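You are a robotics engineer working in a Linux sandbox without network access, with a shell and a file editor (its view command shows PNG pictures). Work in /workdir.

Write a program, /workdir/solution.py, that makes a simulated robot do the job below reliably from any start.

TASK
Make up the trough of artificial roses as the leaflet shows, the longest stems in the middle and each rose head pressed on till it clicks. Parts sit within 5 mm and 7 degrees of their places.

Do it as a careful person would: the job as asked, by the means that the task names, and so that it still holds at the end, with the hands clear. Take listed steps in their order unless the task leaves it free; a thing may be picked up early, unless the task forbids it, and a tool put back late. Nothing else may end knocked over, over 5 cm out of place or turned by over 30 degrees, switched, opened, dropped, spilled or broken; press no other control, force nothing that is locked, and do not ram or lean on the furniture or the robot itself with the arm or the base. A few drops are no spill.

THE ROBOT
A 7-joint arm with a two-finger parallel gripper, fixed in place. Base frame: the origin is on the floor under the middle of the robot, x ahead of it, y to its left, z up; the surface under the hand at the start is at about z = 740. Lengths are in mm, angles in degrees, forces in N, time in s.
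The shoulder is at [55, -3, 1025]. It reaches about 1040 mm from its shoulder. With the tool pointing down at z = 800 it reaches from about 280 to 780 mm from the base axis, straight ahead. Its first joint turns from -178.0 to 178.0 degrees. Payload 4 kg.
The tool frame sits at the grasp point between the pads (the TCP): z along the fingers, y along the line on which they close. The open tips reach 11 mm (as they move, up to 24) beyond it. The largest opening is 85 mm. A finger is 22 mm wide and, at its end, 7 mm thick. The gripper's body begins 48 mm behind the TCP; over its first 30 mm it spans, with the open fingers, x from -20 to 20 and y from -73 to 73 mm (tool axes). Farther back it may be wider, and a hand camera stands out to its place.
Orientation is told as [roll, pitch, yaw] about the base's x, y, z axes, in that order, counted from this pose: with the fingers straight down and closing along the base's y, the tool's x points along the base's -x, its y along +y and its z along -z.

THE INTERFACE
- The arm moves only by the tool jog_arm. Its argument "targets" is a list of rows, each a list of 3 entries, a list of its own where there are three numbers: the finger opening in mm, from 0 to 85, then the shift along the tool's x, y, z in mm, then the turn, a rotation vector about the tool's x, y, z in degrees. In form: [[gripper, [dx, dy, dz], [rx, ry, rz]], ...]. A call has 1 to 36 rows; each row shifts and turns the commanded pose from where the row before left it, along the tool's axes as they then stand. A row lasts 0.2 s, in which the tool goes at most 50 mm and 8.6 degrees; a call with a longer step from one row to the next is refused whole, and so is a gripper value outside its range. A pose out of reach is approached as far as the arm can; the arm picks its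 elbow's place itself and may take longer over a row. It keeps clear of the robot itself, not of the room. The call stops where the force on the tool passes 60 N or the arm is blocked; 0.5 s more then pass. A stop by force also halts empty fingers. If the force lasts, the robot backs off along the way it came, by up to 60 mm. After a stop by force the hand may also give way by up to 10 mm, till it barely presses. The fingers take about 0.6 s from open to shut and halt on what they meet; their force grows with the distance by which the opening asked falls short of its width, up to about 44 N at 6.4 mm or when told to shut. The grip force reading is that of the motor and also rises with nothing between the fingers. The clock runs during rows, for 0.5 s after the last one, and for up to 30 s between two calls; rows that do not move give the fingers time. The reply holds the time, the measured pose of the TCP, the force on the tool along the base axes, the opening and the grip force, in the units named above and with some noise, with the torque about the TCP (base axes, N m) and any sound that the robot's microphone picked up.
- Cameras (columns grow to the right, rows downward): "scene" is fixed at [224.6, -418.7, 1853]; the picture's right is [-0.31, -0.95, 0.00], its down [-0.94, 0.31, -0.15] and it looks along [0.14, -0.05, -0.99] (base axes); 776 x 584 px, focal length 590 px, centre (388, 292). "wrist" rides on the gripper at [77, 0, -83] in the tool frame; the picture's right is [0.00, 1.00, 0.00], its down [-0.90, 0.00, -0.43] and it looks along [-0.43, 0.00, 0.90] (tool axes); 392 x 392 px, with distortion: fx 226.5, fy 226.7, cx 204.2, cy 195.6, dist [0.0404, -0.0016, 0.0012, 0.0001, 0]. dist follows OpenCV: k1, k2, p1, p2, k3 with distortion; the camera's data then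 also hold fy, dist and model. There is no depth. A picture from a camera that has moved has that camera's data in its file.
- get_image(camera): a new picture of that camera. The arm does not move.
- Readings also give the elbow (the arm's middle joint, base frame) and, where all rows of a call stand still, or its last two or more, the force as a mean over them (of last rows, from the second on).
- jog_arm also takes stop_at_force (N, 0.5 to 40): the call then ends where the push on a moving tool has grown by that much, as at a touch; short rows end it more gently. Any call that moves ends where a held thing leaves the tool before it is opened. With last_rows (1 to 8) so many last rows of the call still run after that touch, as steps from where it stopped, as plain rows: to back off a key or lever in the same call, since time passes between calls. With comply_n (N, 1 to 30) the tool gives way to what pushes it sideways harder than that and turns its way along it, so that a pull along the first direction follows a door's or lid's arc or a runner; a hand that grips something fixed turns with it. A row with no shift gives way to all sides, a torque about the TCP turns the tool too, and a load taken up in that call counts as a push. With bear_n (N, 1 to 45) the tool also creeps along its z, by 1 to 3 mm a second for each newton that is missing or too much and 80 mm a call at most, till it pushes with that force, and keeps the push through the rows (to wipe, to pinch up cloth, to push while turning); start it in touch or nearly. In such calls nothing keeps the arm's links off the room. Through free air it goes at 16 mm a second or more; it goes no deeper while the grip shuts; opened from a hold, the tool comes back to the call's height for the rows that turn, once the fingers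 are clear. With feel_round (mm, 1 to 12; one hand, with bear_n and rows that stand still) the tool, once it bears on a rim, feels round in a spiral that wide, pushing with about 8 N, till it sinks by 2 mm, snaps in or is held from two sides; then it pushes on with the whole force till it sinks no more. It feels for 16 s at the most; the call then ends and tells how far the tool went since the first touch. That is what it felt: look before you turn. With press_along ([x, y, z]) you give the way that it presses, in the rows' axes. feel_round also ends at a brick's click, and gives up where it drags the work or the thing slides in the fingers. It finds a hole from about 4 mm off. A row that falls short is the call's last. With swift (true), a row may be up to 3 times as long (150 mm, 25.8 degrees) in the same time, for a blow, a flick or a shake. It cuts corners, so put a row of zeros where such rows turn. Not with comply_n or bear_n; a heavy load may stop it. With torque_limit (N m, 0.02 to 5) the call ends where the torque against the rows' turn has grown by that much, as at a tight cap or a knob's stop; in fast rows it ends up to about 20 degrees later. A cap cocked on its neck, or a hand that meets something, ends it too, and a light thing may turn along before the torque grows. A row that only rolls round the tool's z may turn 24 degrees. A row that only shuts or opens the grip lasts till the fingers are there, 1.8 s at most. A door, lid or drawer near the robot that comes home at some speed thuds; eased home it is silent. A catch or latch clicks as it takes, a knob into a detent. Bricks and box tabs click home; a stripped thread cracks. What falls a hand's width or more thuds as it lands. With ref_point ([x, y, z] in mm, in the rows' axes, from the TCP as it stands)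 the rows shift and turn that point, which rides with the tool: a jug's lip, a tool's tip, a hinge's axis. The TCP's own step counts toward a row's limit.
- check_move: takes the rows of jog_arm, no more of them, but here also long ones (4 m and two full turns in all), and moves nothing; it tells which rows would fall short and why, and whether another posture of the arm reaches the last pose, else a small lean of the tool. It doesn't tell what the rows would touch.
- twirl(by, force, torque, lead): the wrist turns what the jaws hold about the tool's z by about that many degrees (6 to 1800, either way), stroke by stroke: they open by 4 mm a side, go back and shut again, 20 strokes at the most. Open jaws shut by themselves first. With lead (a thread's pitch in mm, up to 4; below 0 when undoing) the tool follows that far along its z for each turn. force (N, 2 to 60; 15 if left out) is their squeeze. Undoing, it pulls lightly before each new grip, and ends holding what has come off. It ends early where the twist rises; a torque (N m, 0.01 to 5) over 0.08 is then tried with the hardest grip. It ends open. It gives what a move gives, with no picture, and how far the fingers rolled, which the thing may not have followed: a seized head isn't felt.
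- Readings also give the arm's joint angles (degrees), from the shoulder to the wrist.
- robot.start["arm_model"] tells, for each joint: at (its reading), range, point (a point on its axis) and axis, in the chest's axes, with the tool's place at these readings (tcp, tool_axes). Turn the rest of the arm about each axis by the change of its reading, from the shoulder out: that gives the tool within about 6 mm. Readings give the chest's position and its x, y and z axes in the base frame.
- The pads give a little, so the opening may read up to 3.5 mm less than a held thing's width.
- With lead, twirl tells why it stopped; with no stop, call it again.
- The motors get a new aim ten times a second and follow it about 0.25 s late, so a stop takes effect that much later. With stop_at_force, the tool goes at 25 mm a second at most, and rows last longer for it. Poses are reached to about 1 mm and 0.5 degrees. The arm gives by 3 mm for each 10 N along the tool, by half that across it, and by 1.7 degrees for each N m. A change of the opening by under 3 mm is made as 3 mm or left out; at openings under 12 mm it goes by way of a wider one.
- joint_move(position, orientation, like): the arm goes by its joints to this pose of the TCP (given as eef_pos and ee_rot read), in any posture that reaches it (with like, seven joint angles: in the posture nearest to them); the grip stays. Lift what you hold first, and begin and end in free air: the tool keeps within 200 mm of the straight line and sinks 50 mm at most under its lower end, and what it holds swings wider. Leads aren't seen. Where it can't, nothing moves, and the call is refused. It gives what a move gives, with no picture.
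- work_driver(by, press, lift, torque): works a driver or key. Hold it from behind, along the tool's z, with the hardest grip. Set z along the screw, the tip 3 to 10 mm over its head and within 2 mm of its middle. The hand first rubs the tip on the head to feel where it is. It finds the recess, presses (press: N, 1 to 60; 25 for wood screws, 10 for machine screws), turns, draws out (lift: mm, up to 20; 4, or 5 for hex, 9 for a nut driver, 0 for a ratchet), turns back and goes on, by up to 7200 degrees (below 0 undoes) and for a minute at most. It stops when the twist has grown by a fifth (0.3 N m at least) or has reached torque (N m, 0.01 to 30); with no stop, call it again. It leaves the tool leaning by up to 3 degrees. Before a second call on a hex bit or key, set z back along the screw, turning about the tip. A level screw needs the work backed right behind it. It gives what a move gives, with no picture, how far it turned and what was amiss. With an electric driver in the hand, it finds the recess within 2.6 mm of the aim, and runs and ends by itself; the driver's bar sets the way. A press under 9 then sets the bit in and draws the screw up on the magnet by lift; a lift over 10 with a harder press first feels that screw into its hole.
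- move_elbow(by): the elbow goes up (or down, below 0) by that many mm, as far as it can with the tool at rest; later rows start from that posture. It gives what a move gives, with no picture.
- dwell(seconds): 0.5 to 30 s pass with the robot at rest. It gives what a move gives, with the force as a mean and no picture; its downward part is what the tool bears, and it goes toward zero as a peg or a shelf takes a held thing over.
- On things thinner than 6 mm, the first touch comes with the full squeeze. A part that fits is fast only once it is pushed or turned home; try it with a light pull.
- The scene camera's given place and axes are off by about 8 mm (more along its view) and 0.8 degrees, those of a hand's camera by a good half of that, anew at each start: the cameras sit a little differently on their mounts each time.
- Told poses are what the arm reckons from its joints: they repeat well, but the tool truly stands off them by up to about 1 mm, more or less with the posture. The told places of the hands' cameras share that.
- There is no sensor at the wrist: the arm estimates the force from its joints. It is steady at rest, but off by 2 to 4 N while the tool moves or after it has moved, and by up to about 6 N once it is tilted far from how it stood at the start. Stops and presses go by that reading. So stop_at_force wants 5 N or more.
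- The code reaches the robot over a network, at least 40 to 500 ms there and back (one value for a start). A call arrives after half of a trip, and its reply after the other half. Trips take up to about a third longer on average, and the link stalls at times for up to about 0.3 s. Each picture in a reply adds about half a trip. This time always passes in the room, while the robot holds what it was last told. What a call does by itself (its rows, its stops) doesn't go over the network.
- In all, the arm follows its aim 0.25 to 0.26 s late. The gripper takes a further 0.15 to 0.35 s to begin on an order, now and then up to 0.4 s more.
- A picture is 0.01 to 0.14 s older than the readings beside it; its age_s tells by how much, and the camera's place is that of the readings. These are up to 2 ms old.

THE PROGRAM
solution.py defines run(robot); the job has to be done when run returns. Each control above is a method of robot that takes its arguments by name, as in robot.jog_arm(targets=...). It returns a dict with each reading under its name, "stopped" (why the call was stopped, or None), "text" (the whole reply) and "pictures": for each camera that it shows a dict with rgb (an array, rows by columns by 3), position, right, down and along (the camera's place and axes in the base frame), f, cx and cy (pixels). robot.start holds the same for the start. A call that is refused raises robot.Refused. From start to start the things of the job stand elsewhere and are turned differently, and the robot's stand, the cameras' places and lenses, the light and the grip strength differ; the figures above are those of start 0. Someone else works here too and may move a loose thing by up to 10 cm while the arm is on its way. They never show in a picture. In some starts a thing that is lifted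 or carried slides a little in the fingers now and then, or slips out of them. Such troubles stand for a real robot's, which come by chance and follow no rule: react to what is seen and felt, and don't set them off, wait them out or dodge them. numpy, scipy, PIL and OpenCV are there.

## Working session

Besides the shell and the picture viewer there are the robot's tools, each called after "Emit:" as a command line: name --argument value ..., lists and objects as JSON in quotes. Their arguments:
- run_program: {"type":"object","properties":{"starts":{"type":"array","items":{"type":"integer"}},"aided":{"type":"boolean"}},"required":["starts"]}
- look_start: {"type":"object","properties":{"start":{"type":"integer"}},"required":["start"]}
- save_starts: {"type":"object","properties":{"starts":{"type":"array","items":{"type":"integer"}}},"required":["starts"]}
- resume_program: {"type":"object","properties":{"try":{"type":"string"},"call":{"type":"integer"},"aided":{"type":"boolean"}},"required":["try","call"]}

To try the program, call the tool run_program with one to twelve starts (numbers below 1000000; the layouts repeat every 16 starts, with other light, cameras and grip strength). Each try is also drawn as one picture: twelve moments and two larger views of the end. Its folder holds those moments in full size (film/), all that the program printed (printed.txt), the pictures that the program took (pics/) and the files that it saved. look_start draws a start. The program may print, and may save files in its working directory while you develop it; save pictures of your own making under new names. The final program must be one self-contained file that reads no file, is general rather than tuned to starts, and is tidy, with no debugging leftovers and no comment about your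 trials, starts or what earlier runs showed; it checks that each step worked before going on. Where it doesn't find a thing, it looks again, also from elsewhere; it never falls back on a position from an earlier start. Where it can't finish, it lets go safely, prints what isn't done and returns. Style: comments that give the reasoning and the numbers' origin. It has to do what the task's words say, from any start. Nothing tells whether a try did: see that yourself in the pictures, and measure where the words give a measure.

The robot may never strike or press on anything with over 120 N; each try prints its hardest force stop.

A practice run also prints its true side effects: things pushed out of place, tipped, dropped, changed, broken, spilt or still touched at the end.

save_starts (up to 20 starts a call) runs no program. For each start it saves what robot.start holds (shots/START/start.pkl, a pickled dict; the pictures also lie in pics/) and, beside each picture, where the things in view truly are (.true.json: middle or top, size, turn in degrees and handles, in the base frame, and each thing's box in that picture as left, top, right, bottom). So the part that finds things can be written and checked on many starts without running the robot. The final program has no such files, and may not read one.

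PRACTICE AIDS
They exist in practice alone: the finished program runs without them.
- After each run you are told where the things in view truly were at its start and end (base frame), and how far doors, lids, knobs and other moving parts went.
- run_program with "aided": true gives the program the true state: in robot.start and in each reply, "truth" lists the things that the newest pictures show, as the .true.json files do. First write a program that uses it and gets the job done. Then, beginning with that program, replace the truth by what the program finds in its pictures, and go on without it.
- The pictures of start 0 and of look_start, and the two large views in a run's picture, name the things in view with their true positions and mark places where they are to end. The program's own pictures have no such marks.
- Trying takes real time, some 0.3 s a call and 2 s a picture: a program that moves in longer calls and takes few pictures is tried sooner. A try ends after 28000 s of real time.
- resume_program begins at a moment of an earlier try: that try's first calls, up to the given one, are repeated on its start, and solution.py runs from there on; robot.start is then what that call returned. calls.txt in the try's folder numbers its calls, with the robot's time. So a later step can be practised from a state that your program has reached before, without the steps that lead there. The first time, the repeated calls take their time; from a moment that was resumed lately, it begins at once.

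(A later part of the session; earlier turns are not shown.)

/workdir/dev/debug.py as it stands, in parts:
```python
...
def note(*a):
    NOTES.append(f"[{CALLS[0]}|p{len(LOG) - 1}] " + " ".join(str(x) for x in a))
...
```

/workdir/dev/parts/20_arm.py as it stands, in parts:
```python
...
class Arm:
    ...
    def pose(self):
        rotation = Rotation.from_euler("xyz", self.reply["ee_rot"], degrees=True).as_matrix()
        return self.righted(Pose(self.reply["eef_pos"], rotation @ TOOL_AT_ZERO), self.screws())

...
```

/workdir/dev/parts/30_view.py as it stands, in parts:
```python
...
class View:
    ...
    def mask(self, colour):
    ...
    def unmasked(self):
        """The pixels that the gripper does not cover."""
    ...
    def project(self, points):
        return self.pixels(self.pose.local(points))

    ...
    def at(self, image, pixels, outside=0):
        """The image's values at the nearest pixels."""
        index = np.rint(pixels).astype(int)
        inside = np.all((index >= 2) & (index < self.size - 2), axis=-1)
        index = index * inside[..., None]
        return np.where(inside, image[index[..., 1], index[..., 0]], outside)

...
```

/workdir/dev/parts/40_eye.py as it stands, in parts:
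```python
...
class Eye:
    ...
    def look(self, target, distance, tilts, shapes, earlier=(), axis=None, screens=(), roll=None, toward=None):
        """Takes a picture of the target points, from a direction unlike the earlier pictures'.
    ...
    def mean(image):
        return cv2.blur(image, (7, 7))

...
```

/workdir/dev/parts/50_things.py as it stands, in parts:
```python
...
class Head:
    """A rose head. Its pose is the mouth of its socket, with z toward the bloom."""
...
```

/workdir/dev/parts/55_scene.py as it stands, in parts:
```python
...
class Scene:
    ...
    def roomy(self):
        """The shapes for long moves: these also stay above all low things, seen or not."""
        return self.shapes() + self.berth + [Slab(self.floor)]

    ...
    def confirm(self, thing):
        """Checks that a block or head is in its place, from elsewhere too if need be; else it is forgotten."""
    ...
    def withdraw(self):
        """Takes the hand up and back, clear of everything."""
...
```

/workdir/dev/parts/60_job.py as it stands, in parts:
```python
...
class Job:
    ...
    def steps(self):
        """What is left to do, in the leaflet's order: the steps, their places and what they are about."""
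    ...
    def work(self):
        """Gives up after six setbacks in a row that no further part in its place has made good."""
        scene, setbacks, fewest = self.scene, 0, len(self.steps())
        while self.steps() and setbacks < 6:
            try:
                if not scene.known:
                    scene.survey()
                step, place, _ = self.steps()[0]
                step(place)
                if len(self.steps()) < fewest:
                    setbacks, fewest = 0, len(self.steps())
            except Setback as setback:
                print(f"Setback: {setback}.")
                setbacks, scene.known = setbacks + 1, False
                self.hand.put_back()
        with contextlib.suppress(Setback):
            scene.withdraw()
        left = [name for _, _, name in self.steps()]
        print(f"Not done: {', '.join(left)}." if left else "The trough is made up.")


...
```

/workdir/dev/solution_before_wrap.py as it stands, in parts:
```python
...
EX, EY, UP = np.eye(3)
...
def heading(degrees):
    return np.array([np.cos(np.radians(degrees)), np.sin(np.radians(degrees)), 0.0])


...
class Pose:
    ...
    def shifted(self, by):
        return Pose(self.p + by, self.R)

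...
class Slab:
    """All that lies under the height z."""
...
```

```bash
cd /workdir && cat dev/parts/55_scene.py
```

```text
# ---------------------------------------------------------------------------------------------
# What stands where
# ---------------------------------------------------------------------------------------------
TABLE = 740.0                                   # the first guess; the trough's rim then tells
# The leaflet's picture, along the trough: the stem in each hole, and the head on that stem.
STEMS = ("short stem", "medium stem", "long stem", "long stem", "medium stem", "short stem")
HEADS = tuple(f"{colour} rose head" for colour in ("yellow", "pink", "white", "white", "pink", "yellow"))
KIT = (Block.name,) * 2 + STEMS + HEADS


class Scene:
    """The model of the table, and the looks that keep it true."""

    def __init__(self, arm, eye):
        self.arm, self.eye = arm, eye
        self.table, self.board, self.trough, self.known = TABLE, None, None, False
        self.fixed, self.clutter, self.berth, self.fence = [], [], [], []
        self.loose = []                         # parts that still lie about
        self.blocks, self.stems, self.heads = {}, {}, {}    # parts in their places, by bay or hole

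    @property
    def placed(self):
        return [*self.blocks.values(), *self.stems.values(), *self.heads.values()]

    def shapes(self, *without):
        things = [thing for thing in [self.trough] + self.loose + self.placed if thing not in without]
        return self.fixed + self.clutter + self.fence + shapes_of(things)

    def roomy(self):
        """The shapes for long moves: these also stay above all low things, seen or not."""
        return self.shapes() + self.berth + [Slab(self.floor)]

    @property
    def floor(self):
        return self.table + 60

    def missing(self, kind):
        """The names of the kit's parts of a kind that are neither loose nor placed."""
        names = [name for name in KIT if kind in name]
        for thing in self.loose + self.placed:
            if thing.name in names:
                names.remove(thing.name)
        return names

    def seats(self, bay):
        """A block's two poses in a bay."""
        return [self.trough.pose.nudged((Trough.BAYS[bay], 0, 25 - Trough.DEPTH, 0, 0, flip)) for flip in (0, 180)]

    def hole(self, number):
        """The bottom of a hole in the moss, counted along the trough."""
        along = Trough.BAYS[number // 3] + Block.HOLES[number % 3]
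        return self.trough.pose((along, 0, 50 - Trough.DEPTH - Block.HOLE_DEPTH))

    def hole_floor(self, place):
        """The height of a standing stem's foot: in the moss, or else in a rack."""
        return self.table + (33 if self.trough.under(place) else 13)

    def surface(self, place):
        """The height of the board under a place, or else of the table."""
        return self.table + 9 * (self.board.distance(level(place) + self.board.pose.p[2] * UP) < 0)

    def lying_on(self, thing):
        """The loose parts that would be lifted along with this one."""
        def depth(lower, upper):
            balls = lower.balls()
            lifted = lower.pose(balls[:, :3]) + np.array([6, 12, 20])[:, None, None] * UP
            return np.maximum(balls[:, 3] - distance(upper.shapes(), lifted), 0).sum()

        return [other for other in self.loose if other is not thing and other.pose.z[2] < 0.9
                and depth(thing, other) > depth(other, thing) + 5]

    def beside(self, thing, within):
        """The loose parts that are so near this one, the nearest first."""
        def gap(other):
            return distance(other.shapes(), thing.pose(thing.balls()[:, :3])).min()

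        return sorted((other for other in self.loose if other is not thing and gap(other) < within), key=gap)

    def resting_places(self, thing):
        """Poses in which a part could lie on the board, those with the most room round them first."""
        balls, others, places = thing.balls(), self.shapes(thing)[2:], []
        spots = self.board.pose(grid(np.arange(-240, 241, 30), np.arange(-140, 141, 20), [4.5]).reshape(-1, 1, 3))
        for yaw in range(0, 360, 30):
            R = turn(UP, yaw) @ thing.lying()
            body = balls[:, :3] @ R.T
            origins = spots - level(body.mean(axis=0)) + (1 - (body[:, 2] - balls[:, 3]).min()) * UP
            room = (distance(others, origins + body) - balls[:, 3]).min(axis=1)
            room[self.board.distance(level(origins + body) + self.board.pose.p[2] * UP).max(axis=1) > 0] = 0
            for _ in range(3):
                k = room.argmax()
                places.append((room[k], Pose(origins[k, 0], R)))
                room[norm(spots[:, 0] - spots[k, 0]) < 50] = 0
        return [pose for room, pose in sorted(places, key=lambda place: -place[0]) if room > 10]

    # ---- single things
    def measure(self, thing, views, guesses=()):
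        """Fits a thing to the pictures, from its pose or a better guess. What stands in the trough moves with it."""
        before, screens, fits = thing.pose, self.shapes(thing), []
        for start in (before, *guesses):
            trial = copy.copy(thing)
            trial.pose, trial.screens = start, screens
            fits.append((trial.refine(views), trial))
        agreed, best = max(fits, key=lambda entry: entry[0])
        if agreed < 0.5:
            raise Setback(f"the {thing.name} is not where it was")
        vars(thing).update(vars(best))
        if thing is self.trough:
            for part in self.placed:
                part.pose = thing.pose @ before.inverse() @ part.pose
        return agreed

    def track_trough(self, bay, views):
        """Measures the trough in these pictures if they show the bay, and else looks at it."""
        marks = self.trough.landmarks(bay)
        if np.mean([view.shows(view.project(marks)) for view in views]) > 0.6:
            with contextlib.suppress(Setback):
                return self.measure(self.trough, views)
        views = self.eye.around(2, marks, 300, (15, 30), self.roomy(), screens=self.shapes(self.trough))
        return self.measure(self.trough, views)

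    def inspect(self, thing, earlier=()):
        """Two more pictures of a thing from close by."""
        wishes = dict(screens=self.shapes(thing), axis=None if isinstance(thing, Block) else thing.pose.z)
        return self.eye.around(2, thing.landmarks(), *thing.LOOK, self.roomy(), earlier, **wishes)

    def locate(self, thing, views=()):
        """Measures a loose part, from more sides if need be; gives the pictures."""
        for _ in range(3):
            views = self.inspect(thing, views)
            with contextlib.suppress(Setback):
                self.measure(thing, views)
                return views
        raise Setback(f"the {thing.name} is not where it was")

    def measure_lean(self, hole, views=()):
        """Measures how the stem in a hole leans, in these pictures or with more."""
        stem = self.stems[hole]
        for attempt in range(3):
            if attempt or not views:
                views = self.inspect(stem, views)
            with contextlib.suppress(Setback):
                self.measure(self.trough, views)
            trial = copy.copy(stem)
            trial.screens = self.shapes(stem)
            if trial.refine_lean(views, self.hole(hole)) > 0.55:
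                stem.pose = trial.pose
                return
        raise Setback(f"the {stem.name} does not show in its place")

    def confirm(self, thing):
        """Checks that a block or head is in its place, from elsewhere too if need be; else it is forgotten."""
        views = []
        for _ in range(2):
            if self._shows_bloom(thing, views) if isinstance(thing, Head) else self._shows_block(thing, views):
                return
        self.forget(thing)
        raise Setback(f"the {thing.name} does not show in its place")

    def _shows_block(self, block, views):
        views[:] = self.inspect(block, views)
        with contextlib.suppress(Setback):
            self.measure(self.trough, views)
        trial = copy.copy(block)
        trial.screens = self.shapes(block)
        return trial.refine(views) > 0.45 and norm(trial.pose.p - block.pose.p) < 3.5 and angle(trial.pose.z, UP) < 6

    def _shows_bloom(self, head, views):
        """From above, its colour has to hide the stem; white shows as no colour."""
        view = self.eye.look(head.pose((0, 0, 28)), 260, (0, 12), self.roomy() + [Slab(self.table + 290)], views)
        views.append(view)
        disc = head.pose([radius * heading(a) + 28 * UP for radius in (0, 4, 8, 12) for a in range(0, 360, 15)])
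        bloom = view.unmasked() & ~view.mask("any") if head.colour == "white" else view.mask(head.colour)
        return view.at(bloom, view.project(disc)).mean() > 0.8

    def forget(self, thing):
        self.blocks, self.stems, self.heads = ({place: part for place, part in parts.items() if part is not thing}
                                               for parts in (self.blocks, self.stems, self.heads))

    # ---- the whole table
    def withdraw(self):
        """Takes the hand up and back, clear of everything."""
        arm = self.arm
        out = unit(level(arm.aim.p - arm.shoulder))
        for radius, height in itertools.product((480, 420, 540), (370, 410)):
            p = level(arm.shoulder) + radius * out + (self.table + height) * UP
            goal = Pose(p, arm.with_roll(p, -UP, np.clip(arm.roll(arm.aim.p, arm.aim.R), -140, 140)))
            if arm.travel(goal, self.shapes() + self.berth if self.trough else [Slab(arm.aim.p[2] - 40)], must=False):
                return
        raise Setback("there is no way up")

    def _find_trough(self, high):
        """Looks over the table, ahead first and then to either side; gives it, roughly placed, and the picture."""
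        out = unit(level((self.trough.pose.p if self.trough else self.arm.aim.p) - self.arm.shoulder))
        if self.trough:
            # A dropped part may hide an end from the finder. The fit that follows then tells if it has stayed.
            view = self.eye.look(self.trough.pose.p - 55 * UP, 520, (10, 20), high, toward=UP - 0.25 * out)
            return Trough.find(view, self.table + 55)[0] or self.trough, view
        for swing in (0, -40, 40, -80, 80, -20, 20, -120, 120):
            way = turn(UP, swing) @ out
            aim = level(self.arm.shoulder) + 580 * way + self.table * UP
            for _ in range(3):
                view = self.eye.look(aim, 520, (10, 20), high, toward=UP - 0.25 * way, roll=0 if swing else None)
                trough, aim = Trough.find(view, self.table + 55)
                if trough:
                    return trough, view
                if aim is None:
                    break
        raise Setback("the trough is not to be seen")

    def survey(self):
        """Finds everything anew, except the parts that are in their places."""
        self.withdraw()
        high = [Slab(self.table + 300)]         # nothing on the table is taller, the leaflet included
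        trough, first = self._find_trough(high + self.fence)
        ground = Pose(level(trough.pose.p) + self.table * UP, trough.pose.R)
        # Walls are too plain to give depth, and one stands 730 from the trough: the arm stays in this box.
        self.fence = self.fence or [Outside(Box(ground, (1400, 1540, 4000)))]
        high += self.fence
        # Right, middle and left, with the hand turned three ways for the calibration; never twice alike.
        toward = ground.R @ (0, -0.3, 1) + level(self.arm.rng.uniform(-0.15, 0.15, 3))
        triples = [self.eye.triple(ground((u, v, 0)), 500, (12, 22), high, toward=toward, roll=roll)
                   for u, v, roll in ((240, 90, 90), (0, 40, 0), (-240, 20, -90))]
        views = [first] + sum(triples, [])
        if self.trough is None:
            if not self.eye.calibrate(views + self.eye.around(3, trough.pose.p, 470, (32, 40), high), trough):
                raise Setback("the camera could not be calibrated")
            self.trough, self.table = trough, trough.pose.p[2] - 55
        else:
            self.loose = []
            # Roses may hide its ends.
            self.measure(self.trough, views,
                         [trough.pose.shifted(along * trough.pose.x) for along in range(-30, 31, 15)])
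        ground = Pose(level(self.trough.pose.p) + self.table * UP, self.trough.pose.R)
        views = [first] + [triple[0] for triple in triples]
        self.board = board = find_board(views, ground)
        points, colours = map(np.concatenate, zip(*map(relief, triples)))
        self.fixed = [Slab(self.table), board]
        self._find_clutter(points[colours != "green"], [board])
        low = [Slab(self.table + 205)] + self.fence + self.berth + shapes_of(self.placed)
        self._find_blocks(views, ground, low)
        views += self._find_stems(views, ground, low)
        self.fixed += find_racks(views, board)
        self._find_clutter(points[colours != "green"], [board] + shapes_of(self.loose))
        self._find_heads(points, colours, ground, low)
        self._find_clutter(points[colours != "green"], [board] + shapes_of(self.loose))
        self._adopt()
        if self.missing(""):
            raise Setback(f"the pictures lack: {', '.join(self.missing(''))}")
        self.known = True

    def _adopt(self):
        """Blocks and stems that have turned up in their places count as placed."""
        def claim(parts, place, name, pose, near):
            for thing in self.loose:
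                if thing.name == name and norm(thing.pose.p - pose.p) < near and angle(thing.pose.z, UP) < 5:
                    parts[place] = thing
                    self.loose.remove(thing)

        for bay in (0, 1):
            claim(self.blocks, bay, Block.name, self.seats(bay)[0], 5)
        for hole, name in enumerate(STEMS):
            claim(self.stems, hole, name, Pose(self.hole(hole)), 6)

    def _find_clutter(self, points, known):
        """Whatever stands up beside the board and the other known shapes."""
        points = points[(points[:, 2] > self.table + 15) & (points[:, 2] < self.table + 300)]
        points = points[np.minimum(distance(known, points), self.board.distance(level(points) + self.table * UP)) > 14]
        points = 6.0 * np.unique(np.rint(points / 6), axis=0)
        # A surface gives a point some 20 neighbours; mismatches along a straight edge give few.
        core = points[cKDTree(points).query_ball_point(points, 16, return_length=True) > 12]
        points = points[Cloud(core, 14).distance(points) < 0]

        def columns(tops):
            return np.vstack([level(tops[tops[:, 2] > z]) + z * UP for z in np.arange(self.table, self.table + 300, 8)])

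        # The pictures don't show all of a tall thing, so long moves take it for 300 high.
        tall = level(points[points[:, 2] > self.table + 120]) + (self.table + 300) * UP
        self.clutter = [Cloud(np.vstack([points, columns(points)]), 4)]
        self.berth = [Cloud(columns(np.vstack([points, tall])), 20)]

    def _find_blocks(self, views, ground, low):
        """A block lies on the board or the table, unless it has dropped into or onto the trough."""
        views = list(views)
        for u in (-150, 150, 0, None):
            self.loose = []
            for height, others in ((30, [self.trough]), (42, []), (80, [])):
                if self.missing("block"):
                    self.loose += Block.find(views, ground, height, shapes_of(others + self.loose + self.placed))
            if not self.missing("block") or u is None:
                return
            views.append(self.eye.look(ground((u, 0, 0)), 450, (15, 30), low, views))

    def _find_stems(self, overview, ground, low):
        """Stems are thin, so they get pictures from closer by and from the side; gives those."""
        others, views = list(self.loose), []
        solids = shapes_of([self.trough, *others, *self.blocks.values(), *self.heads.values()])
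        traces = Stem.traces(Witnesses(overview, "stem", self.table + 55), self.table, solids)
        for hole, stem in self.stems.items():
            if hole not in self.heads and not np.any(Rod(stem.pose((0, 0, 60)), stem.top, 15).distance(traces) < 0):
                self.forget(stem)
        known = list(self.stems.values())
        traces = traces[distance(solids + shapes_of(known), traces) > 12]
        for count in (4, 2, 2, 2):
            if not self.missing("stem"):
                break
            traces = traces[distance(self.berth, traces) > 10]      # the leaflet has green in it, too
            aim = crowd_middle(traces, 230) if len(traces) > 20 else ground.p
            views = self.eye.around(count, aim, 380, (30, 42), low, views)
            found, traces = Stem.find(overview[2:] + views, self.table, self.hole_floor, solids, known, self.arm.rng)
            self.loose = others + found
        return views

    def _find_heads(self, points, colours, ground, low):
        """The overview tells roughly where the heads are; closer pictures show each of them."""
        def unexplained(points, colours, known):
            keep = (np.abs(points[:, 2] - self.table - 70) < 55) & ~np.isin(colours, ("green", "wood"))
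            # Near the board, but not on the robot's own stand.
            keep &= (self.board.distance(points) < 250) & (norm(level(points - self.arm.shoulder)) > 250)
            keep[keep] = distance(known, points[keep]) > 14
            return points[keep], colours[keep]

        def rough(known, least):
            """Lumps of what is left over the bare pegs."""
            left = unexplained(points, colours, known)[0]
            return lumps(left[left[:, 2] > self.table + 34], least)

        known = self.shapes()[2:]
        for roll in (90, 0, -90):
            if not self.missing("head"):
                return
            middles = [middle for middle, _ in rough(known + shapes_of(self.loose), 45)] or [ground.p]
            more = relief(self.eye.triple(crowd_middle(middles, 200), 340, (0, 12), low, roll=roll))
            points, colours = np.vstack([points, more[0]]), np.r_[colours, more[1]]
            for head in Head.find(*unexplained(*more, known), self.table + 9):
                if (distance(shapes_of(self.loose) + known, head.pose((0, 0, 30))) > 12
                        and head.name in self.missing("head")):
                    self.loose.append(head)
        # Heads that have fallen, or touch each other, take a look from all round.
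        tried = self.fixed[2:]
        for _ in range(5):
            left = rough(tried + shapes_of([self.trough] + self.loose + self.placed), 35)
            middle = next((middle for middle, alone in left if alone or self.surface(middle) > self.table), None)
            if middle is None or not self.missing("head"):
                return
            head = Head(Pose(level(middle) + self.surface(middle) * UP), "white", self.surface(middle))
            try:
                views = self.eye.around(2, middle, 230, (25, 40), self.roomy(), screens=self.shapes())
                self.locate(head, views)
                head.tell_colour(views)
                self.loose.append(head)
            except Setback:
                tried.append(Cloud([middle], 20))
```

```bash
cd /workdir && cat dev/parts/20_arm.py
```

```text
# ---------------------------------------------------------------------------------------------
# The arm: reach, clearance, paths
# ---------------------------------------------------------------------------------------------
OPEN = 85.0


class Setback(Exception):
    """A step did not go as planned; the caller looks again and tries anew."""


def finger_tip(opening):
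    """How far the tips reach beyond the TCP: they swing on 57.5 mm links, from 11 to 24 mm."""
    return np.sqrt(57.5 ** 2 - (37 - (OPEN - opening) / 2) ** 2) - 33


def hand_balls(opening, mount):
    """Balls (x, y, z, radius in the tool frame) that cover fingers, gripper, camera and wrist."""
    half, tip = opening / 2, finger_tip(opening)
    side = [(x, half + 3.7, tip - back, 3.7) for x in (-7.3, 0, 7.3) for back in (3.7, 11, 18, 26, 34)]
    side += [(x, half + y, tip, 0) for x in (-11, 11) for y in (0, 7)]
    side += [(x, half + y, tip - back, r) for x in (-5, 5) for y, back, r in ((8, 20, 6), (11, 33, 8))]
    inner, outer = np.array([half + 8, tip - 44.5]), np.array([half + 25.5, tip - 51])
    knuckle = np.array([55 + 7 * opening / OPEN, -63 - 24 * opening / OPEN])
    for t in (0, 0.33, 0.66, 1):
        side += [(x, *(inner + t * ([13, -77] - inner)), 7.5) for x in (-12, 0, 12)]
        side.append((0, *(outer + t * (knuckle - outer)), 11))
    side += [(0, 20, -68, 21), (0, 40, -80, 16), (62, 24, -160, 26)]
    middle = [(0, 0, -68, 21), (0, 0, -100, 41), (0, 0, -128, 42), (0, 0, -165, 49), (0, 0, -205, 49),
              (0, 0, -255, 52), (0, 0, -310, 58), (62, 0, -160, 26), (55, 0, -120, 18),
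              (*mount((0, 0, -10)), 23)]
    side = np.array(side, float)
    return np.vstack([side, side * [1, -1, 1, 1], middle])


class Arm:
    """Moves the tool along checked paths, with the elbow up and the wrist bent one way."""

    def __init__(self, robot):
        self.robot = robot
        self.reply = robot.start
        self.opening = OPEN                     # the commanded opening
        self.load = None                        # balls of the held thing, in the tool frame
        self.sounds = ""
        self.rng = np.random.default_rng(0)
        self.model = model = robot.start["arm_model"]
        self.joints = joints = np.array(model["point"]) + robot.start["chest position"]
        self.shoulder = np.array([*joints[0, :2], joints[1, 2]])
        self.upper, self.fore = norm(joints[3] - joints[1]), norm(joints[5] - joints[3])
        self.hand = norm(np.array(model["tcp"]) - model["point"][5])
        self.mount = NOMINAL_MOUNT              # the hand camera in the tool frame
        self.zeros = np.zeros(7)                # what has to be added to the joints' readings
        self.aim = self.pose                    # the commanded pose, from which rows count

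    # ---- readings
    @property
    def pose(self):
        rotation = Rotation.from_euler("xyz", self.reply["ee_rot"], degrees=True).as_matrix()
        return self.righted(Pose(self.reply["eef_pos"], rotation @ TOOL_AT_ZERO), self.screws())

    @property
    def force(self):
        return np.array(self.reply["force"], float)

    @property
    def gap(self):
        return self.reply["opening"]

    @property
    def awry(self):
        """Whether the joints differ from the reach model's: bent the other way, wound up or at a stop."""
        angles = np.array(self.reply["joint angles"])
        return (min(angles[1], angles[5]) < 0 or abs(angles[6] - self.roll(self.aim.p, self.aim.R)) > 90
                or np.any(np.abs(angles) > np.max(self.model["range"], axis=1) - 1))

    def chain(self, angles):
        """How the base and each link have moved, at these joint angles, from where the model has them."""
        moves = [Pose()]
        for point, axis, by in zip(self.joints, self.model["axis"], np.subtract(angles, self.model["at"])):
            moves.append(moves[-1] @ Pose(point, turn(axis, by)) @ Pose(-point))
        return moves

    def screws(self):
        """For each joint as it stands: the shift and turn, in the base frame, that one more degree gives the hand."""
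        return np.array([np.r_[np.radians(np.cross(moved(point), moved.R @ axis)), moved.R @ axis]
                         for moved, point, axis
                         in zip(self.chain(self.reply["joint angles"]), self.joints, self.model["axis"])])

    def righted(self, told, screws):
        """The true pose of the tool or its camera."""
        return Pose().nudged(self.zeros @ screws) @ told

    # ---- kinematics, for arrays of places p and tool directions z
    def _links(self, p, z):
        """Elbow, wrist, the shoulder's distance to it, and the axes of the elbow and wrist joints."""
        wrist = p - self.hand * z
        reach = norm(wrist - self.shoulder)
        out = unit(wrist - self.shoulder)
        hinge = unit(np.cross(UP, out))
        along = np.clip((reach ** 2 + self.upper ** 2 - self.fore ** 2) / (2 * reach), 0, self.upper)
        elbow = (self.shoulder + along[..., None] * out
                 + np.sqrt(self.upper ** 2 - along ** 2)[..., None] * np.cross(out, hinge))
        return elbow, wrist, reach, hinge, unit(np.cross(wrist - elbow, z))

    def roll(self, p, R):
        """The last joint's angle."""
        pitch = self._links(p, R[..., 2])[4]
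        return np.degrees(np.arctan2(np.sum(pitch * R[..., 0], -1), -np.sum(pitch * R[..., 1], -1)))

    def with_roll(self, p, z, roll):
        """The tool's axes for a direction and an angle of the last joint."""
        pitch = self._links(p, z)[4]
        across, roll = np.cross(z, pitch), np.radians(roll)[..., None]
        x = np.sin(roll) * pitch + np.cos(roll) * across
        return np.stack([x, np.cross(z, x), z], axis=-1)

    def ease(self, p, R):
        """How far poses keep from the joints' limits and from postures in which joints race.

        Those are a straight elbow or wrist and an upright upper arm. Below 0 is to be shunned, and
        the reach ends at -4.5. The unit is about a degree; 2 mm of reach count as one.
        """
        z = R[..., 2]
        elbow, wrist, reach, hinge, pitch = self._links(p, z)
        bend = angle(wrist - elbow, z)
        lean = 90 - angle(elbow - self.shoulder, level(wrist - self.shoulder))
        return np.min([(self.upper + self.fore - 9 - reach) / 2, (reach - 290) / 2, lean - 7,
                       (norm(level(wrist - self.shoulder)) - 220) / 2, bend - 22, 113 - bend,
                       125 - angle(hinge, pitch), 160 - np.abs(self.roll(p, R))], axis=0)

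    def gaps(self, p, R, shapes, opening=None, load=None):
        """For each pose and shape, the least distance from hand, forearm and load to it."""
        balls = hand_balls(self.opening if opening is None else opening, self.mount)
        if load is not None:
            balls = np.vstack([balls, load])
        elbow, wrist = self._links(p, R[..., 2])[:2]
        forearm = wrist[:, None] + np.array([0.2, 0.4, 0.7])[:, None] * (elbow - wrist)[:, None]
        centres = np.concatenate([p[:, None] + balls[:, :3] @ R.transpose(0, 2, 1), forearm], axis=1)
        radii = np.r_[balls[:, 3], 55, 55, 55]
        # A ball that stays over 40 from a shape in all these poses needs no closer look.
        middles = centres.mean(axis=0)
        extents = norm(centres - middles).max(axis=0) + radii + 40
        gaps = np.full((len(p), len(shapes)), 40.0)
        for k, shape in enumerate(shapes):
            near = shape.distance(middles) < extents
            if near.any():
                gaps[:, k] = (shape.distance(centres[:, near]) - radii[near]).min(axis=1, initial=40)
        return gaps

    def clearance(self, p, R, shapes, opening=None, load=None):
        return self.gaps(p, R, shapes, opening, load).min(axis=1)

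    # ---- paths
    def _node(self, pose):
        return np.r_[pose.p, pose.z, self.roll(pose.p, pose.R)]

    @staticmethod
    def _length(a, b):
        """The length of a leg; a degree counts as the 3 mm that it moves the hand's far parts."""
        return norm(a[..., :3] - b[..., :3]) + 3 * angle(a[..., 3:6], b[..., 3:6]) + 1.5 * np.abs(a[..., 6] - b[..., 6])

    def effort(self, p, R, start=None):
        """How long the ways to these poses are, from start or from where the tool is."""
        nodes = np.concatenate([p, R[..., 2], self.roll(p, R)[..., None]], axis=-1)
        return self._length(self._node(start or self.aim), nodes)

    def _leg(self, a, b, spacing):
        """Poses from node a to node b. The last joint turns evenly, so it never meets its stop."""
        t = np.linspace(0, 1, 2 + int(self._length(a, b) / spacing))[:, None]
        nodes = a + t * (b - a)
        p, z = nodes[:, :3], unit(nodes[:, 3:6])
        return p, self.with_roll(p, z, nodes[:, 6])

    def plan(self, goal, shapes, margin):
        """Nodes of a short free path to goal, or None."""
        first, last = self._node(self.aim), self._node(goal)
        ends_p, ends_R = np.array([self.aim.p, goal.p]), np.array([self.aim.R, goal.R])
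        tight = self.gaps(ends_p, ends_R, shapes, load=self.load)
        stiff = min(self.ease(ends_p, ends_R).min() - 1, 0)

        def free(a, b):
            p, R = self._leg(a, b, 14)
            if self.ease(p, R).min() < stiff:
                return False
            # Where an end is itself tight, the margin grows from what it has: steeply up to 0, then slowly.
            away = norm(p[:, None] - ends_p)[..., None]
            need = np.minimum(tight + 0.6 * away, np.maximum(tight, 0) + 0.12 * away).min(axis=1) - 1
            return all(np.all(self.gaps(p[k::4], R[k::4], shapes, load=self.load) >= need[k::4].clip(max=margin))
                       for k in (2, 0, 1, 3) if len(p) > k)

        def cost(route):
            return sum(self._length(a, b) + 40 for a, b in zip(route, route[1:]))

        def stray(node, spread):
            shift = np.r_[self.rng.normal(0, spread, 2), abs(self.rng.normal(0, spread))]
            lean = node[3:6] + self.rng.normal(0, spread / 500, 3) - self.rng.uniform(0, spread / 100) * UP
            return np.r_[node[:3] + shift, unit(lean), np.clip(node[6] + self.rng.normal(0, spread / 4), -150, 150)]

        def moved(node, by):
            return np.r_[node[:3] + by, node[3:]]

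        if free(first, last):
            return [first, last]
        routes = []
        for rise in (25, 60, 110, 170):
            top = max(first[2], last[2]) + rise
            routes += [[first, moved(first, (top - first[2]) * UP), moved(last, (top - last[2]) * UP), last],
                       [first, moved(first, -rise * first[3:6]), moved(last, -rise * last[3:6]), last]]
        routes += [[first, stray(first + self.rng.uniform() * (last - first), 90), last] for _ in range(60)]
        for route in sorted(routes, key=cost):
            if all(free(a, b) for a, b in zip(route, route[1:])):
                return route
        # No simple route: grow a tree of free legs from either end until they can be joined.
        trees = [[[first]], [[last]]]
        for k in range(700):
            mine, other = trees[k % 2], trees[1 - k % 2]
            branch = mine[self.rng.integers(len(mine))]
            node = stray(branch[-1], self.rng.choice([30, 60, 120]))
            if not free(branch[-1], node):
                continue
            mine.append(branch + [node])
            for twig in sorted(other, key=lambda b: self._length(b[-1], node))[:2]:
                if free(node, twig[-1]):
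                    route = (mine[-1] + twig[::-1])[::-1 if k % 2 else 1]
                    short = [0]
                    while short[-1] < len(route) - 1:
                        short.append(next(j for j in range(len(route) - 1, short[-1], -1)
                                          if j == short[-1] + 1 or free(route[short[-1]], route[j])))
                    return [route[j] for j in short]
        return None

    # ---- moves
    def _take(self, reply):
        self.reply = reply
        self.sounds += "".join(line for line in reply["text"].splitlines() if line.startswith("heard"))

    def follow(self, poses, **options):
        """Runs one row for each pose; gives the reason if the call was stopped."""
        for at in range(0, len(poses), 36):
            rows, last = [], self.aim
            for pose in poses[at:at + 36]:
                rows.append([self.opening, last.local(pose.p).tolist(), last.turn_to(pose).tolist()])
                last = pose
            self._take(self.robot.jog_arm(targets=rows, **options))
            self.aim = last
            if self.reply["stopped"] or "out of reach" in self.reply["text"]:
                self.aim = self.pose
                return self.reply["stopped"] or "fell short"
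        return None

    def line(self, goal, step=25.0, **options):
        """Moves straight to goal by rows of at most step mm."""
        return self.follow(self.aim.steps_to(goal, step, 6), **options)

    def travel(self, goal, shapes, must=True):
        """Goes to goal round the shapes; tells whether there was a way."""
        if self.awry and self.load is None:
            self.unwind(shapes)
        route = self.plan(goal, shapes, 18) or self.plan(goal, shapes, 9)
        if route is None:
            if must:
                raise Setback("there is no free way")
            return False
        poses = []
        for a, b in zip(route, route[1:]):
            leg = [Pose(*pose) for pose in zip(*self._leg(a, b, 5))]
            kept = [leg[0]]
            for pose, after in zip(leg[1:], leg[2:]):
                if norm(after.p - kept[-1].p) > 42 or norm(kept[-1].turn_to(after)) > 8:
                    kept.append(pose)
            # The arm follows 0.25 s late; a row at rest keeps it from cutting the corner.
            poses += kept[1:] + [leg[-1], leg[-1]]
        poses.pop()
        # The elbow swings out as the wrist goes round the base or the tool leans, so it is raised every 25 degrees.
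        ways = np.array([[level(pose.p - self.hand * pose.z - self.shoulder), pose.z] for pose in [self.aim] + poses])
        swing = np.cumsum(angle(ways[:-1], ways[1:]).max(axis=1))
        stage = np.floor(swing / (swing[-1] + 0.01) * np.ceil(swing[-1] / 25))
        for k in np.unique(stage):
            stopped = self.follow([pose for pose, s in zip(poses, stage) if s == k])
            self.raise_elbow()
            if stopped:
                raise Setback(f"a move ended early: {stopped}")
        return True

    def raise_elbow(self):
        """Brings the elbow back over the arm's plane, where the reach model has it."""
        if norm(self._links(self.aim.p, self.aim.z)[0] - self.reply["elbow"]) > 35:
            with contextlib.suppress(self.robot.Refused):
                self._take(self.robot.move_elbow(by=150.0))

    def unwind(self, shapes):
        """Goes by the joints to the usual posture, the hand high and pointing down, if a way there is free."""
        now, out = np.array(self.reply["joint angles"]), self.aim.p - self.shoulder
        tool = self.chain(now)[-1].inverse() @ self.pose
        for swing, roll in itertools.product((0, 25, -25), (np.clip(now[6], -120, 120), 0)):
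            way = np.linspace(now, (np.degrees(np.arctan2(out[1], out[0])) + swing, 15, 0, 75, 0, 90, roll), 37)
            poses = [self.chain(angles)[-1] @ tool for angles in way]
            gaps = self.gaps(np.array([pose.p for pose in poses]), np.array([pose.R for pose in poses]), shapes)
            if np.all(gaps >= np.minimum(gaps[0] - 3, 35)):
                # In six short moves, so that the arm keeps to the way that was checked.
                with contextlib.suppress(self.robot.Refused):
                    for angles, pose in zip(way[6::6], poses[6::6]):
                        turned = Rotation.from_matrix(pose.R @ TOOL_AT_ZERO.T).as_euler("xyz", degrees=True)
                        self._take(self.robot.joint_move(position=pose.p.tolist(), orientation=turned.tolist(),
                                                         like=angles.tolist()))
                        if self.reply["stopped"]:
                            break
                self.aim = self.pose
                return

    def grip(self, opening):
        self.opening = float(opening)
        return self.follow([self.aim])
```

```bash
cd /workdir && sed -n 1,75p dev/parts/40_eye.py; cat dev/debug.py | head -120; cat dev/f.sh; cat dev/n.sh; cat dev/resume.txt
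```

```text
# ---------------------------------------------------------------------------------------------
# The hand camera: where to look from, its calibration, and depth from three pictures
# ---------------------------------------------------------------------------------------------
def finger_outline(opening):
    """Edges of the open fingers in the tool frame, each directed from its light to its dark side."""
    half, tip = opening / 2, finger_tip(opening)
    lines = [((-11, 0, -6), (-11, 0, -33), EX, 12), ((-6, 0, -0.86), (5, 0, -0.86), -UP, 4),
             ((11, 1.35, -6), (11, 1.35, -35), -EY, 12), ((11, 6.48, -18), (11, 6.48, -35), EY, 8),
             ((9, 0, -1.92), (9, 1.5, -1.92), -UP, 2), ((11, 2.6, -38.39), (11, 5.4, -38.39), -UP, 3)]
    rows = np.array([[point + (0, half, tip), unit(np.subtract(b, a)), dark]
                     for a, b, dark, count in lines for point in np.linspace(a, b, count)])
    return np.moveaxis(np.vstack([rows, rows * [1, -1, 1]]), 1, 0)


class Eye:
    """Takes pictures with the hand camera from places that the arm can safely reach."""

    def __init__(self, robot, arm):
        self.robot, self.arm = robot, arm
        self.grey, self.fix, self.last = None, Pose(), None

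    def snap(self):
        view = View(self.robot.get_image(camera="wrist")["pictures"]["wrist"], self.grey, self.fix, self.arm.gap)
        view.screws = self.arm.screws()
        view.told = self.arm.righted(view.told, view.screws)
        # The picture tells where the tool has come to rest; the next moves count from there.
        view.tool = self.arm.aim = view.told @ NOMINAL_MOUNT.inverse()
        if self.arm.load is not None:
            view.screens = [Cloud(view.tool(self.arm.load[:, :3]), 11)]
        self.last = view
        return view

    def foresee(self, tool):
        """The last picture's camera, as it would stand with the tool at that pose."""
        view = copy.copy(self.last)
        view.told = tool @ NOMINAL_MOUNT
        return view

    def look(self, target, distance, tilts, shapes, earlier=(), axis=None, screens=(), roll=None, toward=None):
        """Takes a picture of the target points, from a direction unlike the earlier pictures'.

        tilts are the angles from the vertical to choose from. For a long thing, give its axis:
        then only the direction round that counts. screens are shapes that could hide the target.
        roll (of the last joint) and toward (the direction to the camera) are wishes.
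        """
        arm, target = self.arm, np.atleast_2d(target)
        middle = target.mean(axis=0)
        backs = unit(np.array([heading(a) * np.sin(np.radians(t)) + UP * np.cos(np.radians(t))
                               for t in tilts for a in range(0, 360, 20)]))
        across = (lambda v: unit(v)) if axis is None else (lambda v: unit(np.cross(v, axis)))
        worth = np.zeros(len(backs))
        for view in earlier:
            likeness = across(backs) @ across(view.pose.p - middle)
            worth += 1200 * (np.abs(likeness) if axis is not None else np.maximum(likeness, 0)) ** 4
        if axis is not None:
            worth += 500 * (backs @ axis) ** 2
        if screens:
            worth += 2500 * hidden(target, (middle + distance * backs)[:, None], screens).mean(axis=1)
        if toward is not None:
            worth += 25 * angle(backs, toward)
        # The fingers fill the picture's lower corners, so the target goes 4 to 20 degrees above its middle.
        rays = [arm.mount.R @ (0, -np.sin(np.radians(a)), np.cos(np.radians(a))) for a in (4, 12, 20)]
        spins = Rotation.from_euler("z", range(0, 360, 20), degrees=True).as_matrix()
        turns = np.array([spin @ axes(ray, EX).T for ray in rays for spin in spins])
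        R = np.concatenate([axes(-back, EX) @ turns for back in backs])
        for farther in (1, 1.25, 1.6, 2.1):
            p = np.repeat(middle + farther * distance * backs, len(turns), axis=0) - R @ arm.mount.p
            ease = arm.ease(p, R)
            cost = np.repeat(worth, len(turns)) + arm.effort(p, R) + 15 * np.maximum(15 - ease, 0)
            if roll is not None:
                cost += 10 * np.abs(arm.roll(p, R) - roll)
            order = [k for k in np.argsort(cost) if ease[k] > 2]
            for batch in (order[at:at + 40] for at in range(0, len(order), 40)):


# ---- development hooks
import pickle, time, traceback, os
LOG = []; NOTES = []; _snap = Eye.snap; _run = run; TRUTH = {}; CALLS = [0]; TRACK = []
def note(*a):
    NOTES.append(f"[{CALLS[0]}|p{len(LOG) - 1}] " + " ".join(str(x) for x in a))
class Counted:
    def __init__(self, robot):
        self.robot, self.start, self.Refused = robot, robot.start, robot.Refused
    def __getattr__(self, name):
        def call(**kw):
            reply = getattr(self.robot, name)(**kw); CALLS[0] += 1
            TRACK.append((CALLS[0], name, reply.get('truth'), {k: reply.get(k) for k in ('clock', 'eef_pos', 'ee_rot', 'opening', 'force', 'grip_force', 'wrist_torque', 'joint angles')}))
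            if name == 'get_image': TRUTH['pic'] = reply
            elif reply['stopped'] or 'heard' in reply['text'] or name not in ('jog_arm', 'move_elbow'):
                note(name, reply['stopped'], np.round(reply['force']), reply['eef_pos'], reply['opening'], [l for l in reply['text'].splitlines() if l.startswith('heard')])
            return reply
        return call
def snap(self):
    view = _snap(self); reply = TRUTH['pic']
    LOG.append(dict(pic=reply["pictures"]["wrist"], reply={k: v for k, v in self.arm.reply.items() if k != 'pictures'},
                    truth=reply.get('truth'), fix=(self.fix.p, self.fix.R), grey=self.grey, zeros=self.arm.zeros, screws=view.screws))
    view.n = len(LOG) - 1
    return view
Eye.snap = snap
def centre_of(th):
    return th.pose((0, 0, th.length / 2 if isinstance(th, Stem) else 22 if isinstance(th, Head) else -23 if isinstance(th, Trough) else 0))
def versus(th, truth=None):
    T = [t for t in truth or TRUTH.get('pic', {}).get('truth') or [] if th.name.split()[-1] in t['name']]
    if not T: return f"{th.name} {centre_of(th).round(1)} t{angle(th.pose.z, UP):.1f}"
    t = min(T, key=lambda t: norm(centre_of(th) - t['centre']))
    return f"{th.name}{'' if th.name in t['name'] else '!!' + t['name']} err{(centre_of(th) - t['centre']).round(1)} t{angle(th.pose.z, UP):.1f}/{t['tilt']}"
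def state(things):
    return [(type(t).__name__, t.pose.p, t.pose.R, getattr(t, 'length', getattr(t, 'colour', None))) for t in things]
FITS = []
_measure = Scene.measure
def measure(self, thing, views, *a, **k):
    before = thing.pose
    FITS.append(dict(views=[v.n for v in views], before=state([thing]), scene=state([self.trough] + self.loose + self.placed)))
    try:
        q = _measure(self, thing, views, *a, **k)
    except Setback:
        note('measure FAILED', len(FITS) - 1, [v.n for v in views], versus(thing)); raise
    FITS[-1]['after'] = state([thing])
    note('measure', len(FITS) - 1, [v.n for v in views], versus(thing), f'q{q:.2f} moved {norm(thing.pose.p - before.p):.1f}')
    return q
Scene.measure = measure
_survey = Scene.survey
def survey(self):
    try:
        _survey(self)
    finally:
        surveyed(self)
def surveyed(self):
    if not self.clutter: return
    truth = {(t['name'], *t['centre']): t for l in LOG[-25:] for t in l['truth'] or []}
    note('survey table', round(self.table, 1), 'zeros', self.arm.zeros.round(2), 'missing', self.missing(''), *['\n    ' + versus(t, list(truth.values())) for t in [self.trough] + self.loose])
    FITS.append(dict(survey=state([self.trough] + self.loose + self.placed), clutter=self.clutter[0].points, fixed=[(b.pose.p, b.pose.R, b.half) for b in self.fixed[1:]]))
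Scene.survey = survey
_gauge = Hand.gauge
def gauge(self, view, *a):
    before = self.in_hand
    FITS.append(dict(views=[view.n], in_hand=(before.p, before.R), held=state([self.held]), scene=state([self.scene.trough] + self.scene.loose + self.scene.placed)))
    q = _gauge(self, view, *a)
    d = self.in_hand @ before.inverse()
    note('gauge', len(FITS) - 1, versus(self.held), f'q{q:.2f}', 'tip moved', (self.in_hand.p - before.p).round(1), Pose().turn_to(d).round(1))
    return q
Hand.gauge = gauge
_lower = Hand.lower
def lower(self, end, *a, **k):
    left = _lower(self, end, *a, **k); note('lower left', round(left, 1), 'force', self.arm.force.round(1)); return left
Hand.lower = lower
_choose = Hand.choose_grip
def choose_grip(self, thing, grips, ends, pose=None):
    t = time.process_time(); r = _choose(self, thing, grips, ends, pose)
    if pose is None: note('grip', thing.name, np.round(r[0]), r[1] and (r[1].p.round(), round(angle(r[1].z, -UP))), r[2:], f'{time.process_time() - t:.1f}s')
    return r
Hand.choose_grip = choose_grip
def checkpoint(name):
    inner = getattr(Job, name)
    def step(self, place):
        sc = self.scene
        note('=====', name, place, 'clock', self.arm.reply['clock'])
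        SAVES[CALLS[0]] = dict(step=(name, place), table=sc.table, trough=state([sc.trough]), loose=state(sc.loose), fix=(self.eye.fix.p, self.eye.fix.R), grey=self.eye.grey, zeros=self.arm.zeros,
            placed=[{k: state([v])[0] for k, v in d.items()} for d in (sc.blocks, sc.stems, sc.heads)], clutter=sc.clutter[0].points, berth=sc.berth[0].points,
            fixed=[(b.pose.p, b.pose.R, b.half) for b in sc.fixed[1:]], opening=self.arm.opening)
        return inner(self, place)
    step.__name__ = name
    setattr(Job, name, step)
_lean = Scene.measure_lean
def lean(self, hole, views=()):
    n = len(LOG); stem = self.stems[hole]
    try: _lean(self, hole, views)
    finally:
        top = stem.pose((0, 0, stem.length + 11))
        note('lean', hole, [v.n for v in views], '+%d' % (len(LOG) - n), versus(stem), 'off', level(top - self.hole(hole)).round(1)[:2],
             [(np.subtract(t['centre'], top)).round(1)[:2].tolist() for t in LOG[-1]['truth'] or [] if 'head' in t['name'] and norm(np.subtract(t['centre'], top)) < 15])
Scene.measure_lean = lean
_confirm = Scene._shows_block
def confirm(self, thing, views, *a, **k):
    t = copy.copy(thing); q = _confirm(self, thing, views); t.screens = self.shapes(thing)
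    note('confirm', [v.n for v in views], versus(thing), q, 'q%.2f' % t.refine(views), 'off', (t.pose.p - thing.pose.p).round(1)); return q
Scene._shows_block = confirm
_bloom = Scene._shows_bloom
def bloom(self, head, views):
    q = _bloom(self, head, views); note('bloom', [v.n for v in views], versus(head), q); return q
Scene._shows_bloom = bloom
_print = print
def print(*a):
    note('PRINT', *a); _print(*a)
def thing_of(s):
    k, p, R, x = s; P = Pose(p, R)
    return Trough(P) if k == 'Trough' else Block(P) if k == 'Block' else Stem(P, x) if k == 'Stem' else Head(P, x, 749.0)
def resumed(robot):
    name, call = open('/workdir/dev/resume.txt').read().split()
    old = pickle.load(open(f'/workdir/runs/{name}/log.pkl', 'rb')); S = old['saves'][int(call)]
    robot.start = {**old['start'], **robot.start, 'arm_model': old['start']['arm_model']}; CALLS[0] = int(call)
    job = Job(robot); sc = job.scene
    job.eye.fix, job.eye.grey = Pose(*S['fix']), S['grey']; job.arm.mount = NOMINAL_MOUNT @ job.eye.fix; job.arm.opening = S['opening']
#!/bin/bash
# notes around setbacks: f.sh RUN LINES_BEFORE MAX
/workdir/dev/n.sh $1 | grep -v "grip .* inf None" | grep -B${2:-5} "PRINT Setb" | cut -c1-150 | head -${3:-40}
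#!/bin/bash
# notes, condensed
for d in "$@"; do echo "## $d"; sed -e "s/stopped in row \([0-9]*\): the force on the tool changed.*tool got/TOUCH r\1/" -e 's/; the commanded pose is now the measured one//' -e 's/array//' -e 's/  */ /g' -e 's/rose //g' /workdir/runs/$d/notes.txt | grep -v '^ [a-z].* err\['; done
024_start36 473
```

```bash
cd /workdir && grep -n "def tell_colour" -A14 dev/parts/50_things.py && sed -n 120,175p dev/debug.py
```

```text
586:    def tell_colour(self, views):
587-        shares = {colour: np.mean([view.at(view.mask(colour), view.project(self.pose(self.BLOOM))) for view in views])
588-                  for colour in ("pink", "yellow")}
589-        self.colour = max(shares, key=shares.get) if max(shares.values()) > 0.3 else "white"
590-
591-    @classmethod
592-    def find(cls, points, colours, board_top):
593-        """Heads on their pegs, among relief points that nothing else explains: lumps that stand alone."""
594-        heads = []
595-        for middle, alone in lumps(points, 45):
596-            inside = colours[(norm(level(points - middle)) < 20) & (np.abs(points[:, 2] - middle[2]) < 25)]
597-            # Half of a bloom's points lie 50 over the board on a peg, but only 33 without.
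598-            if len(inside) > 20 and alone and middle[2] > board_top + 41:
599-                colour = next((name for name in ("pink", "yellow") if np.mean(inside == name) > 0.3), "white")
600-                heads.append(cls(Pose((*middle[:2], board_top + cls.RESTS[0][1])), colour, board_top))
    job.eye.fix, job.eye.grey = Pose(*S['fix']), S['grey']; job.arm.mount = NOMINAL_MOUNT @ job.eye.fix; job.arm.opening = S['opening']
    sc.table, sc.trough, sc.loose, sc.known = S['table'], thing_of(S['trough'][0]), [thing_of(x) for x in S['loose']], True
    sc.blocks, sc.stems, sc.heads = [{k: thing_of(v) for k, v in d.items()} for d in S['placed']]
    sc.clutter, sc.berth = [Cloud(S['clutter'], 4)], [Cloud(S['berth'], 20)]
    job.arm.zeros = S.get('zeros', np.zeros(7)); job.arm.aim = job.arm.pose; sc.fence = [Outside(Box(sc.trough.pose, (1400, 1540, 4000)))]
    sc.fixed = [Slab(sc.table)] + [Box(Pose(p, R), 2 * h) for p, R, h in S['fixed']]; sc.board = sc.fixed[1]
    if os.path.exists('/workdir/dev/trial.py'):
        exec(open('/workdir/dev/trial.py').read(), globals() | dict(job=job))
    else:
        job.work()
SAVES = {}
_seat = Job.seat_block; TUMBLES = [None]
def seat_block(self, bay):
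    if os.path.exists('/workdir/dev/tumble.txt'):
        if TUMBLES[0] is None: TUMBLES[0] = 1 + int(abs(self.arm.robot.start['eef_pos'][0]) * 10) % 2; note('TUMBLES', TUMBLES)
        if TUMBLES[0]:
            TUMBLES[0] -= 1
            blocks = [b for b in self.scene.loose if isinstance(b, Block)]
            b = min(blocks, key=lambda b: norm(b.pose.p) + 1000 * (b.pose.z[2] > 0.7))
            b.pose = b.pose.nudged((0, 0, 0, 180, 0, 0)); self.hand.tumble(b); self.arm.grip(OPEN); self.scene.known = False
            return
    _seat(self, bay)
    if os.path.exists('/workdir/dev/tumble.txt') and len(self.scene.blocks) == 2: self.steps = lambda: []
Job.seat_block = seat_block
# practice only: open the fingers in mid-carry, to test the recovery
DROPS = dict(plan=None, rows=None, count={})
_follow, _pick = Arm.follow, Hand.pick
def pick(self, thing, *a):
    if os.path.exists('/workdir/dev/drop.txt'):
        if DROPS['plan'] is None:
            seed, *kinds = open('/workdir/dev/drop.txt').read().split()
            DROPS['rng'] = rng = np.random.default_rng([int(seed), int(abs(self.arm.robot.start['eef_pos'][0]) * 10)])
            DROPS['plan'] = {(k, int(n)) for k in set(kinds) for n in rng.choice(2 if k == 'Block' else 6, kinds.count(k), replace=False)}
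        kind = type(thing).__name__; n = DROPS['count'][kind] = DROPS['count'].get(kind, -1) + 1
        if (kind, n) in DROPS['plan']: DROPS['rows'] = int(DROPS['rng'].integers(5, 24)); DROPS['width'] = thing.WIDTH
    return _pick(self, thing, *a)
def follow(self, poses, **options):
    if DROPS['rows'] is None or self.load is None or options or len(poses) < 2: return _follow(self, poses, **options)
    if DROPS['rows'] > len(poses):
        DROPS['rows'] -= len(poses); return _follow(self, poses)
    _follow(self, poses[:DROPS['rows']]); DROPS['rows'] = None
    self.opening = DROPS['width'] + 6.0; _follow(self, [self.aim] * 5)
    note('DROPPED at', self.aim.p.round(), [(t['name'], t['centre'], t['tilt']) for t in self.robot.get_image(camera='wrist')['truth'] if t.get('tilt', 0) > 10])
    return 'DROPPED'
Hand.pick, Arm.follow = pick, follow
for _n in ('seat_block', 'plant_stem', 'press_head', 'set_plumb'): checkpoint(_n)
def run(robot):
    t = time.process_time(); w = time.time()
    try:
        robot = Counted(robot)
        resumed(robot) if robot.start['clock'] > 0 else _run(robot)
    except Exception:
        print('CRASH', traceback.format_exc()[-420:])
    pickle.dump(dict(log=LOG, start=robot.start, fits=FITS, saves=SAVES, track=TRACK), open('log.pkl', 'wb'))
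    open('notes.txt', 'w').write('\n'.join(NOTES) + '\n')
    print('pics', len(LOG), 'calls', CALLS[0], 'cpu', round(time.process_time() - t), 'wall', round(time.time() - w), 'clock', LOG and LOG[-1]['reply']['clock'])
```

```bash
cd /workdir && cp -r dev/parts dev/parts_036 && python3 - <<'EOF'
import sys; sys.path.insert(0,'/workdir/dev')
def sub(f,*pairs):
    p='/workdir/dev/'+f; s=open(p).read()
    for a,b in pairs:
        assert s.count(a)==1,(f,a,s.count(a))
        s=s.replace(a,b)
    open(p,'w').write(s)
sub('parts/50_things.py',
("""        self.colour = max(shares, key=shares.get) if max(shares.values()) > 0.3 else "white"
""","""        self.colour = max(shares, key=shares.get) if max(shares.values()) > 0.3 else "white"

    def shows_in(self, view):
        \"\"\"From above, its colour has to hide the stem; white shows as no colour.\"\"\"
        disc = self.pose([radius * heading(a) + 28 * UP for radius in (0, 4, 8, 12) for a in range(0, 360, 15)])
        bloom = view.unmasked() & ~view.mask("any") if self.colour == "white" else view.mask(self.colour)
        return view.at(bloom, view.project(disc)).mean() > 0.8
"""))
sub('parts/55_scene.py',
("""        \"\"\"From above, its colour has to hide the stem; white shows as no colour.\"\"\"
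        view = self.eye.look(head.pose((0, 0, 28)), 260, (0, 12), self.roomy() + [Slab(self.table + 290)], views)
        views.append(view)
        disc = head.pose([radius * heading(a) + 28 * UP for radius in (0, 4, 8, 12) for a in range(0, 360, 15)])
        bloom = view.unmasked() & ~view.mask("any") if head.colour == "white" else view.mask(head.colour)
        return view.at(bloom, view.project(disc)).mean() > 0.8
""","""        views.append(self.eye.look(head.pose((0, 0, 28)), 260, (0, 12), self.roomy() + [Slab(self.table + 290)], views))
        return head.shows_in(views[-1])
"""),
("""    def _find_trough(self, high):
""","""    def review(self):
        \"\"\"A last look from high up, which also takes the hand clear. A bloom that doesn't show gets a closer one.\"\"\"
        ground = self.trough.pose.shifted(-55 * UP)
        shapes = self.roomy() + [Slab(self.table + 300)]
        view = self.eye.look(ground((0, 0, 100)), 440, (15, 25), shapes, toward=ground.R @ (0, -0.35, 1))
        doubtful = [head for head in self.heads.values() if not head.shows_in(view)]
        for head in doubtful:
            self.confirm(head)
        if doubtful:
            self.withdraw()

    def _find_trough(self, high):
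"""))
sub('parts/60_job.py',
("""                    setbacks, fewest = 0, len(self.steps())
            except""","""                    setbacks, fewest = 0, len(self.steps())
                if not self.steps():
                    scene.review()
            except"""),
("""        with contextlib.suppress(Setback):
            scene.withdraw()
        left""","""        if not scene.known:
            with contextlib.suppress(Setback):
                scene.withdraw()
        left"""))
sub('debug.py',("_print = print\n","""_shows = Head.shows_in
def shows(self, view):
    disc = self.pose([radius * heading(a) + 28 * UP for radius in (0, 4, 8, 12) for a in range(0, 360, 15)])
    b = view.unmasked() & ~view.mask("any") if self.colour == "white" else view.mask(self.colour)
    note('shows', self.colour, round(float(view.at(b, view.project(disc)).mean()), 2)); return _shows(self, view)
Head.shows_in = shows
_print = print
"""))
EOF
dev/build.sh
```

```text
2584 solution.py
```

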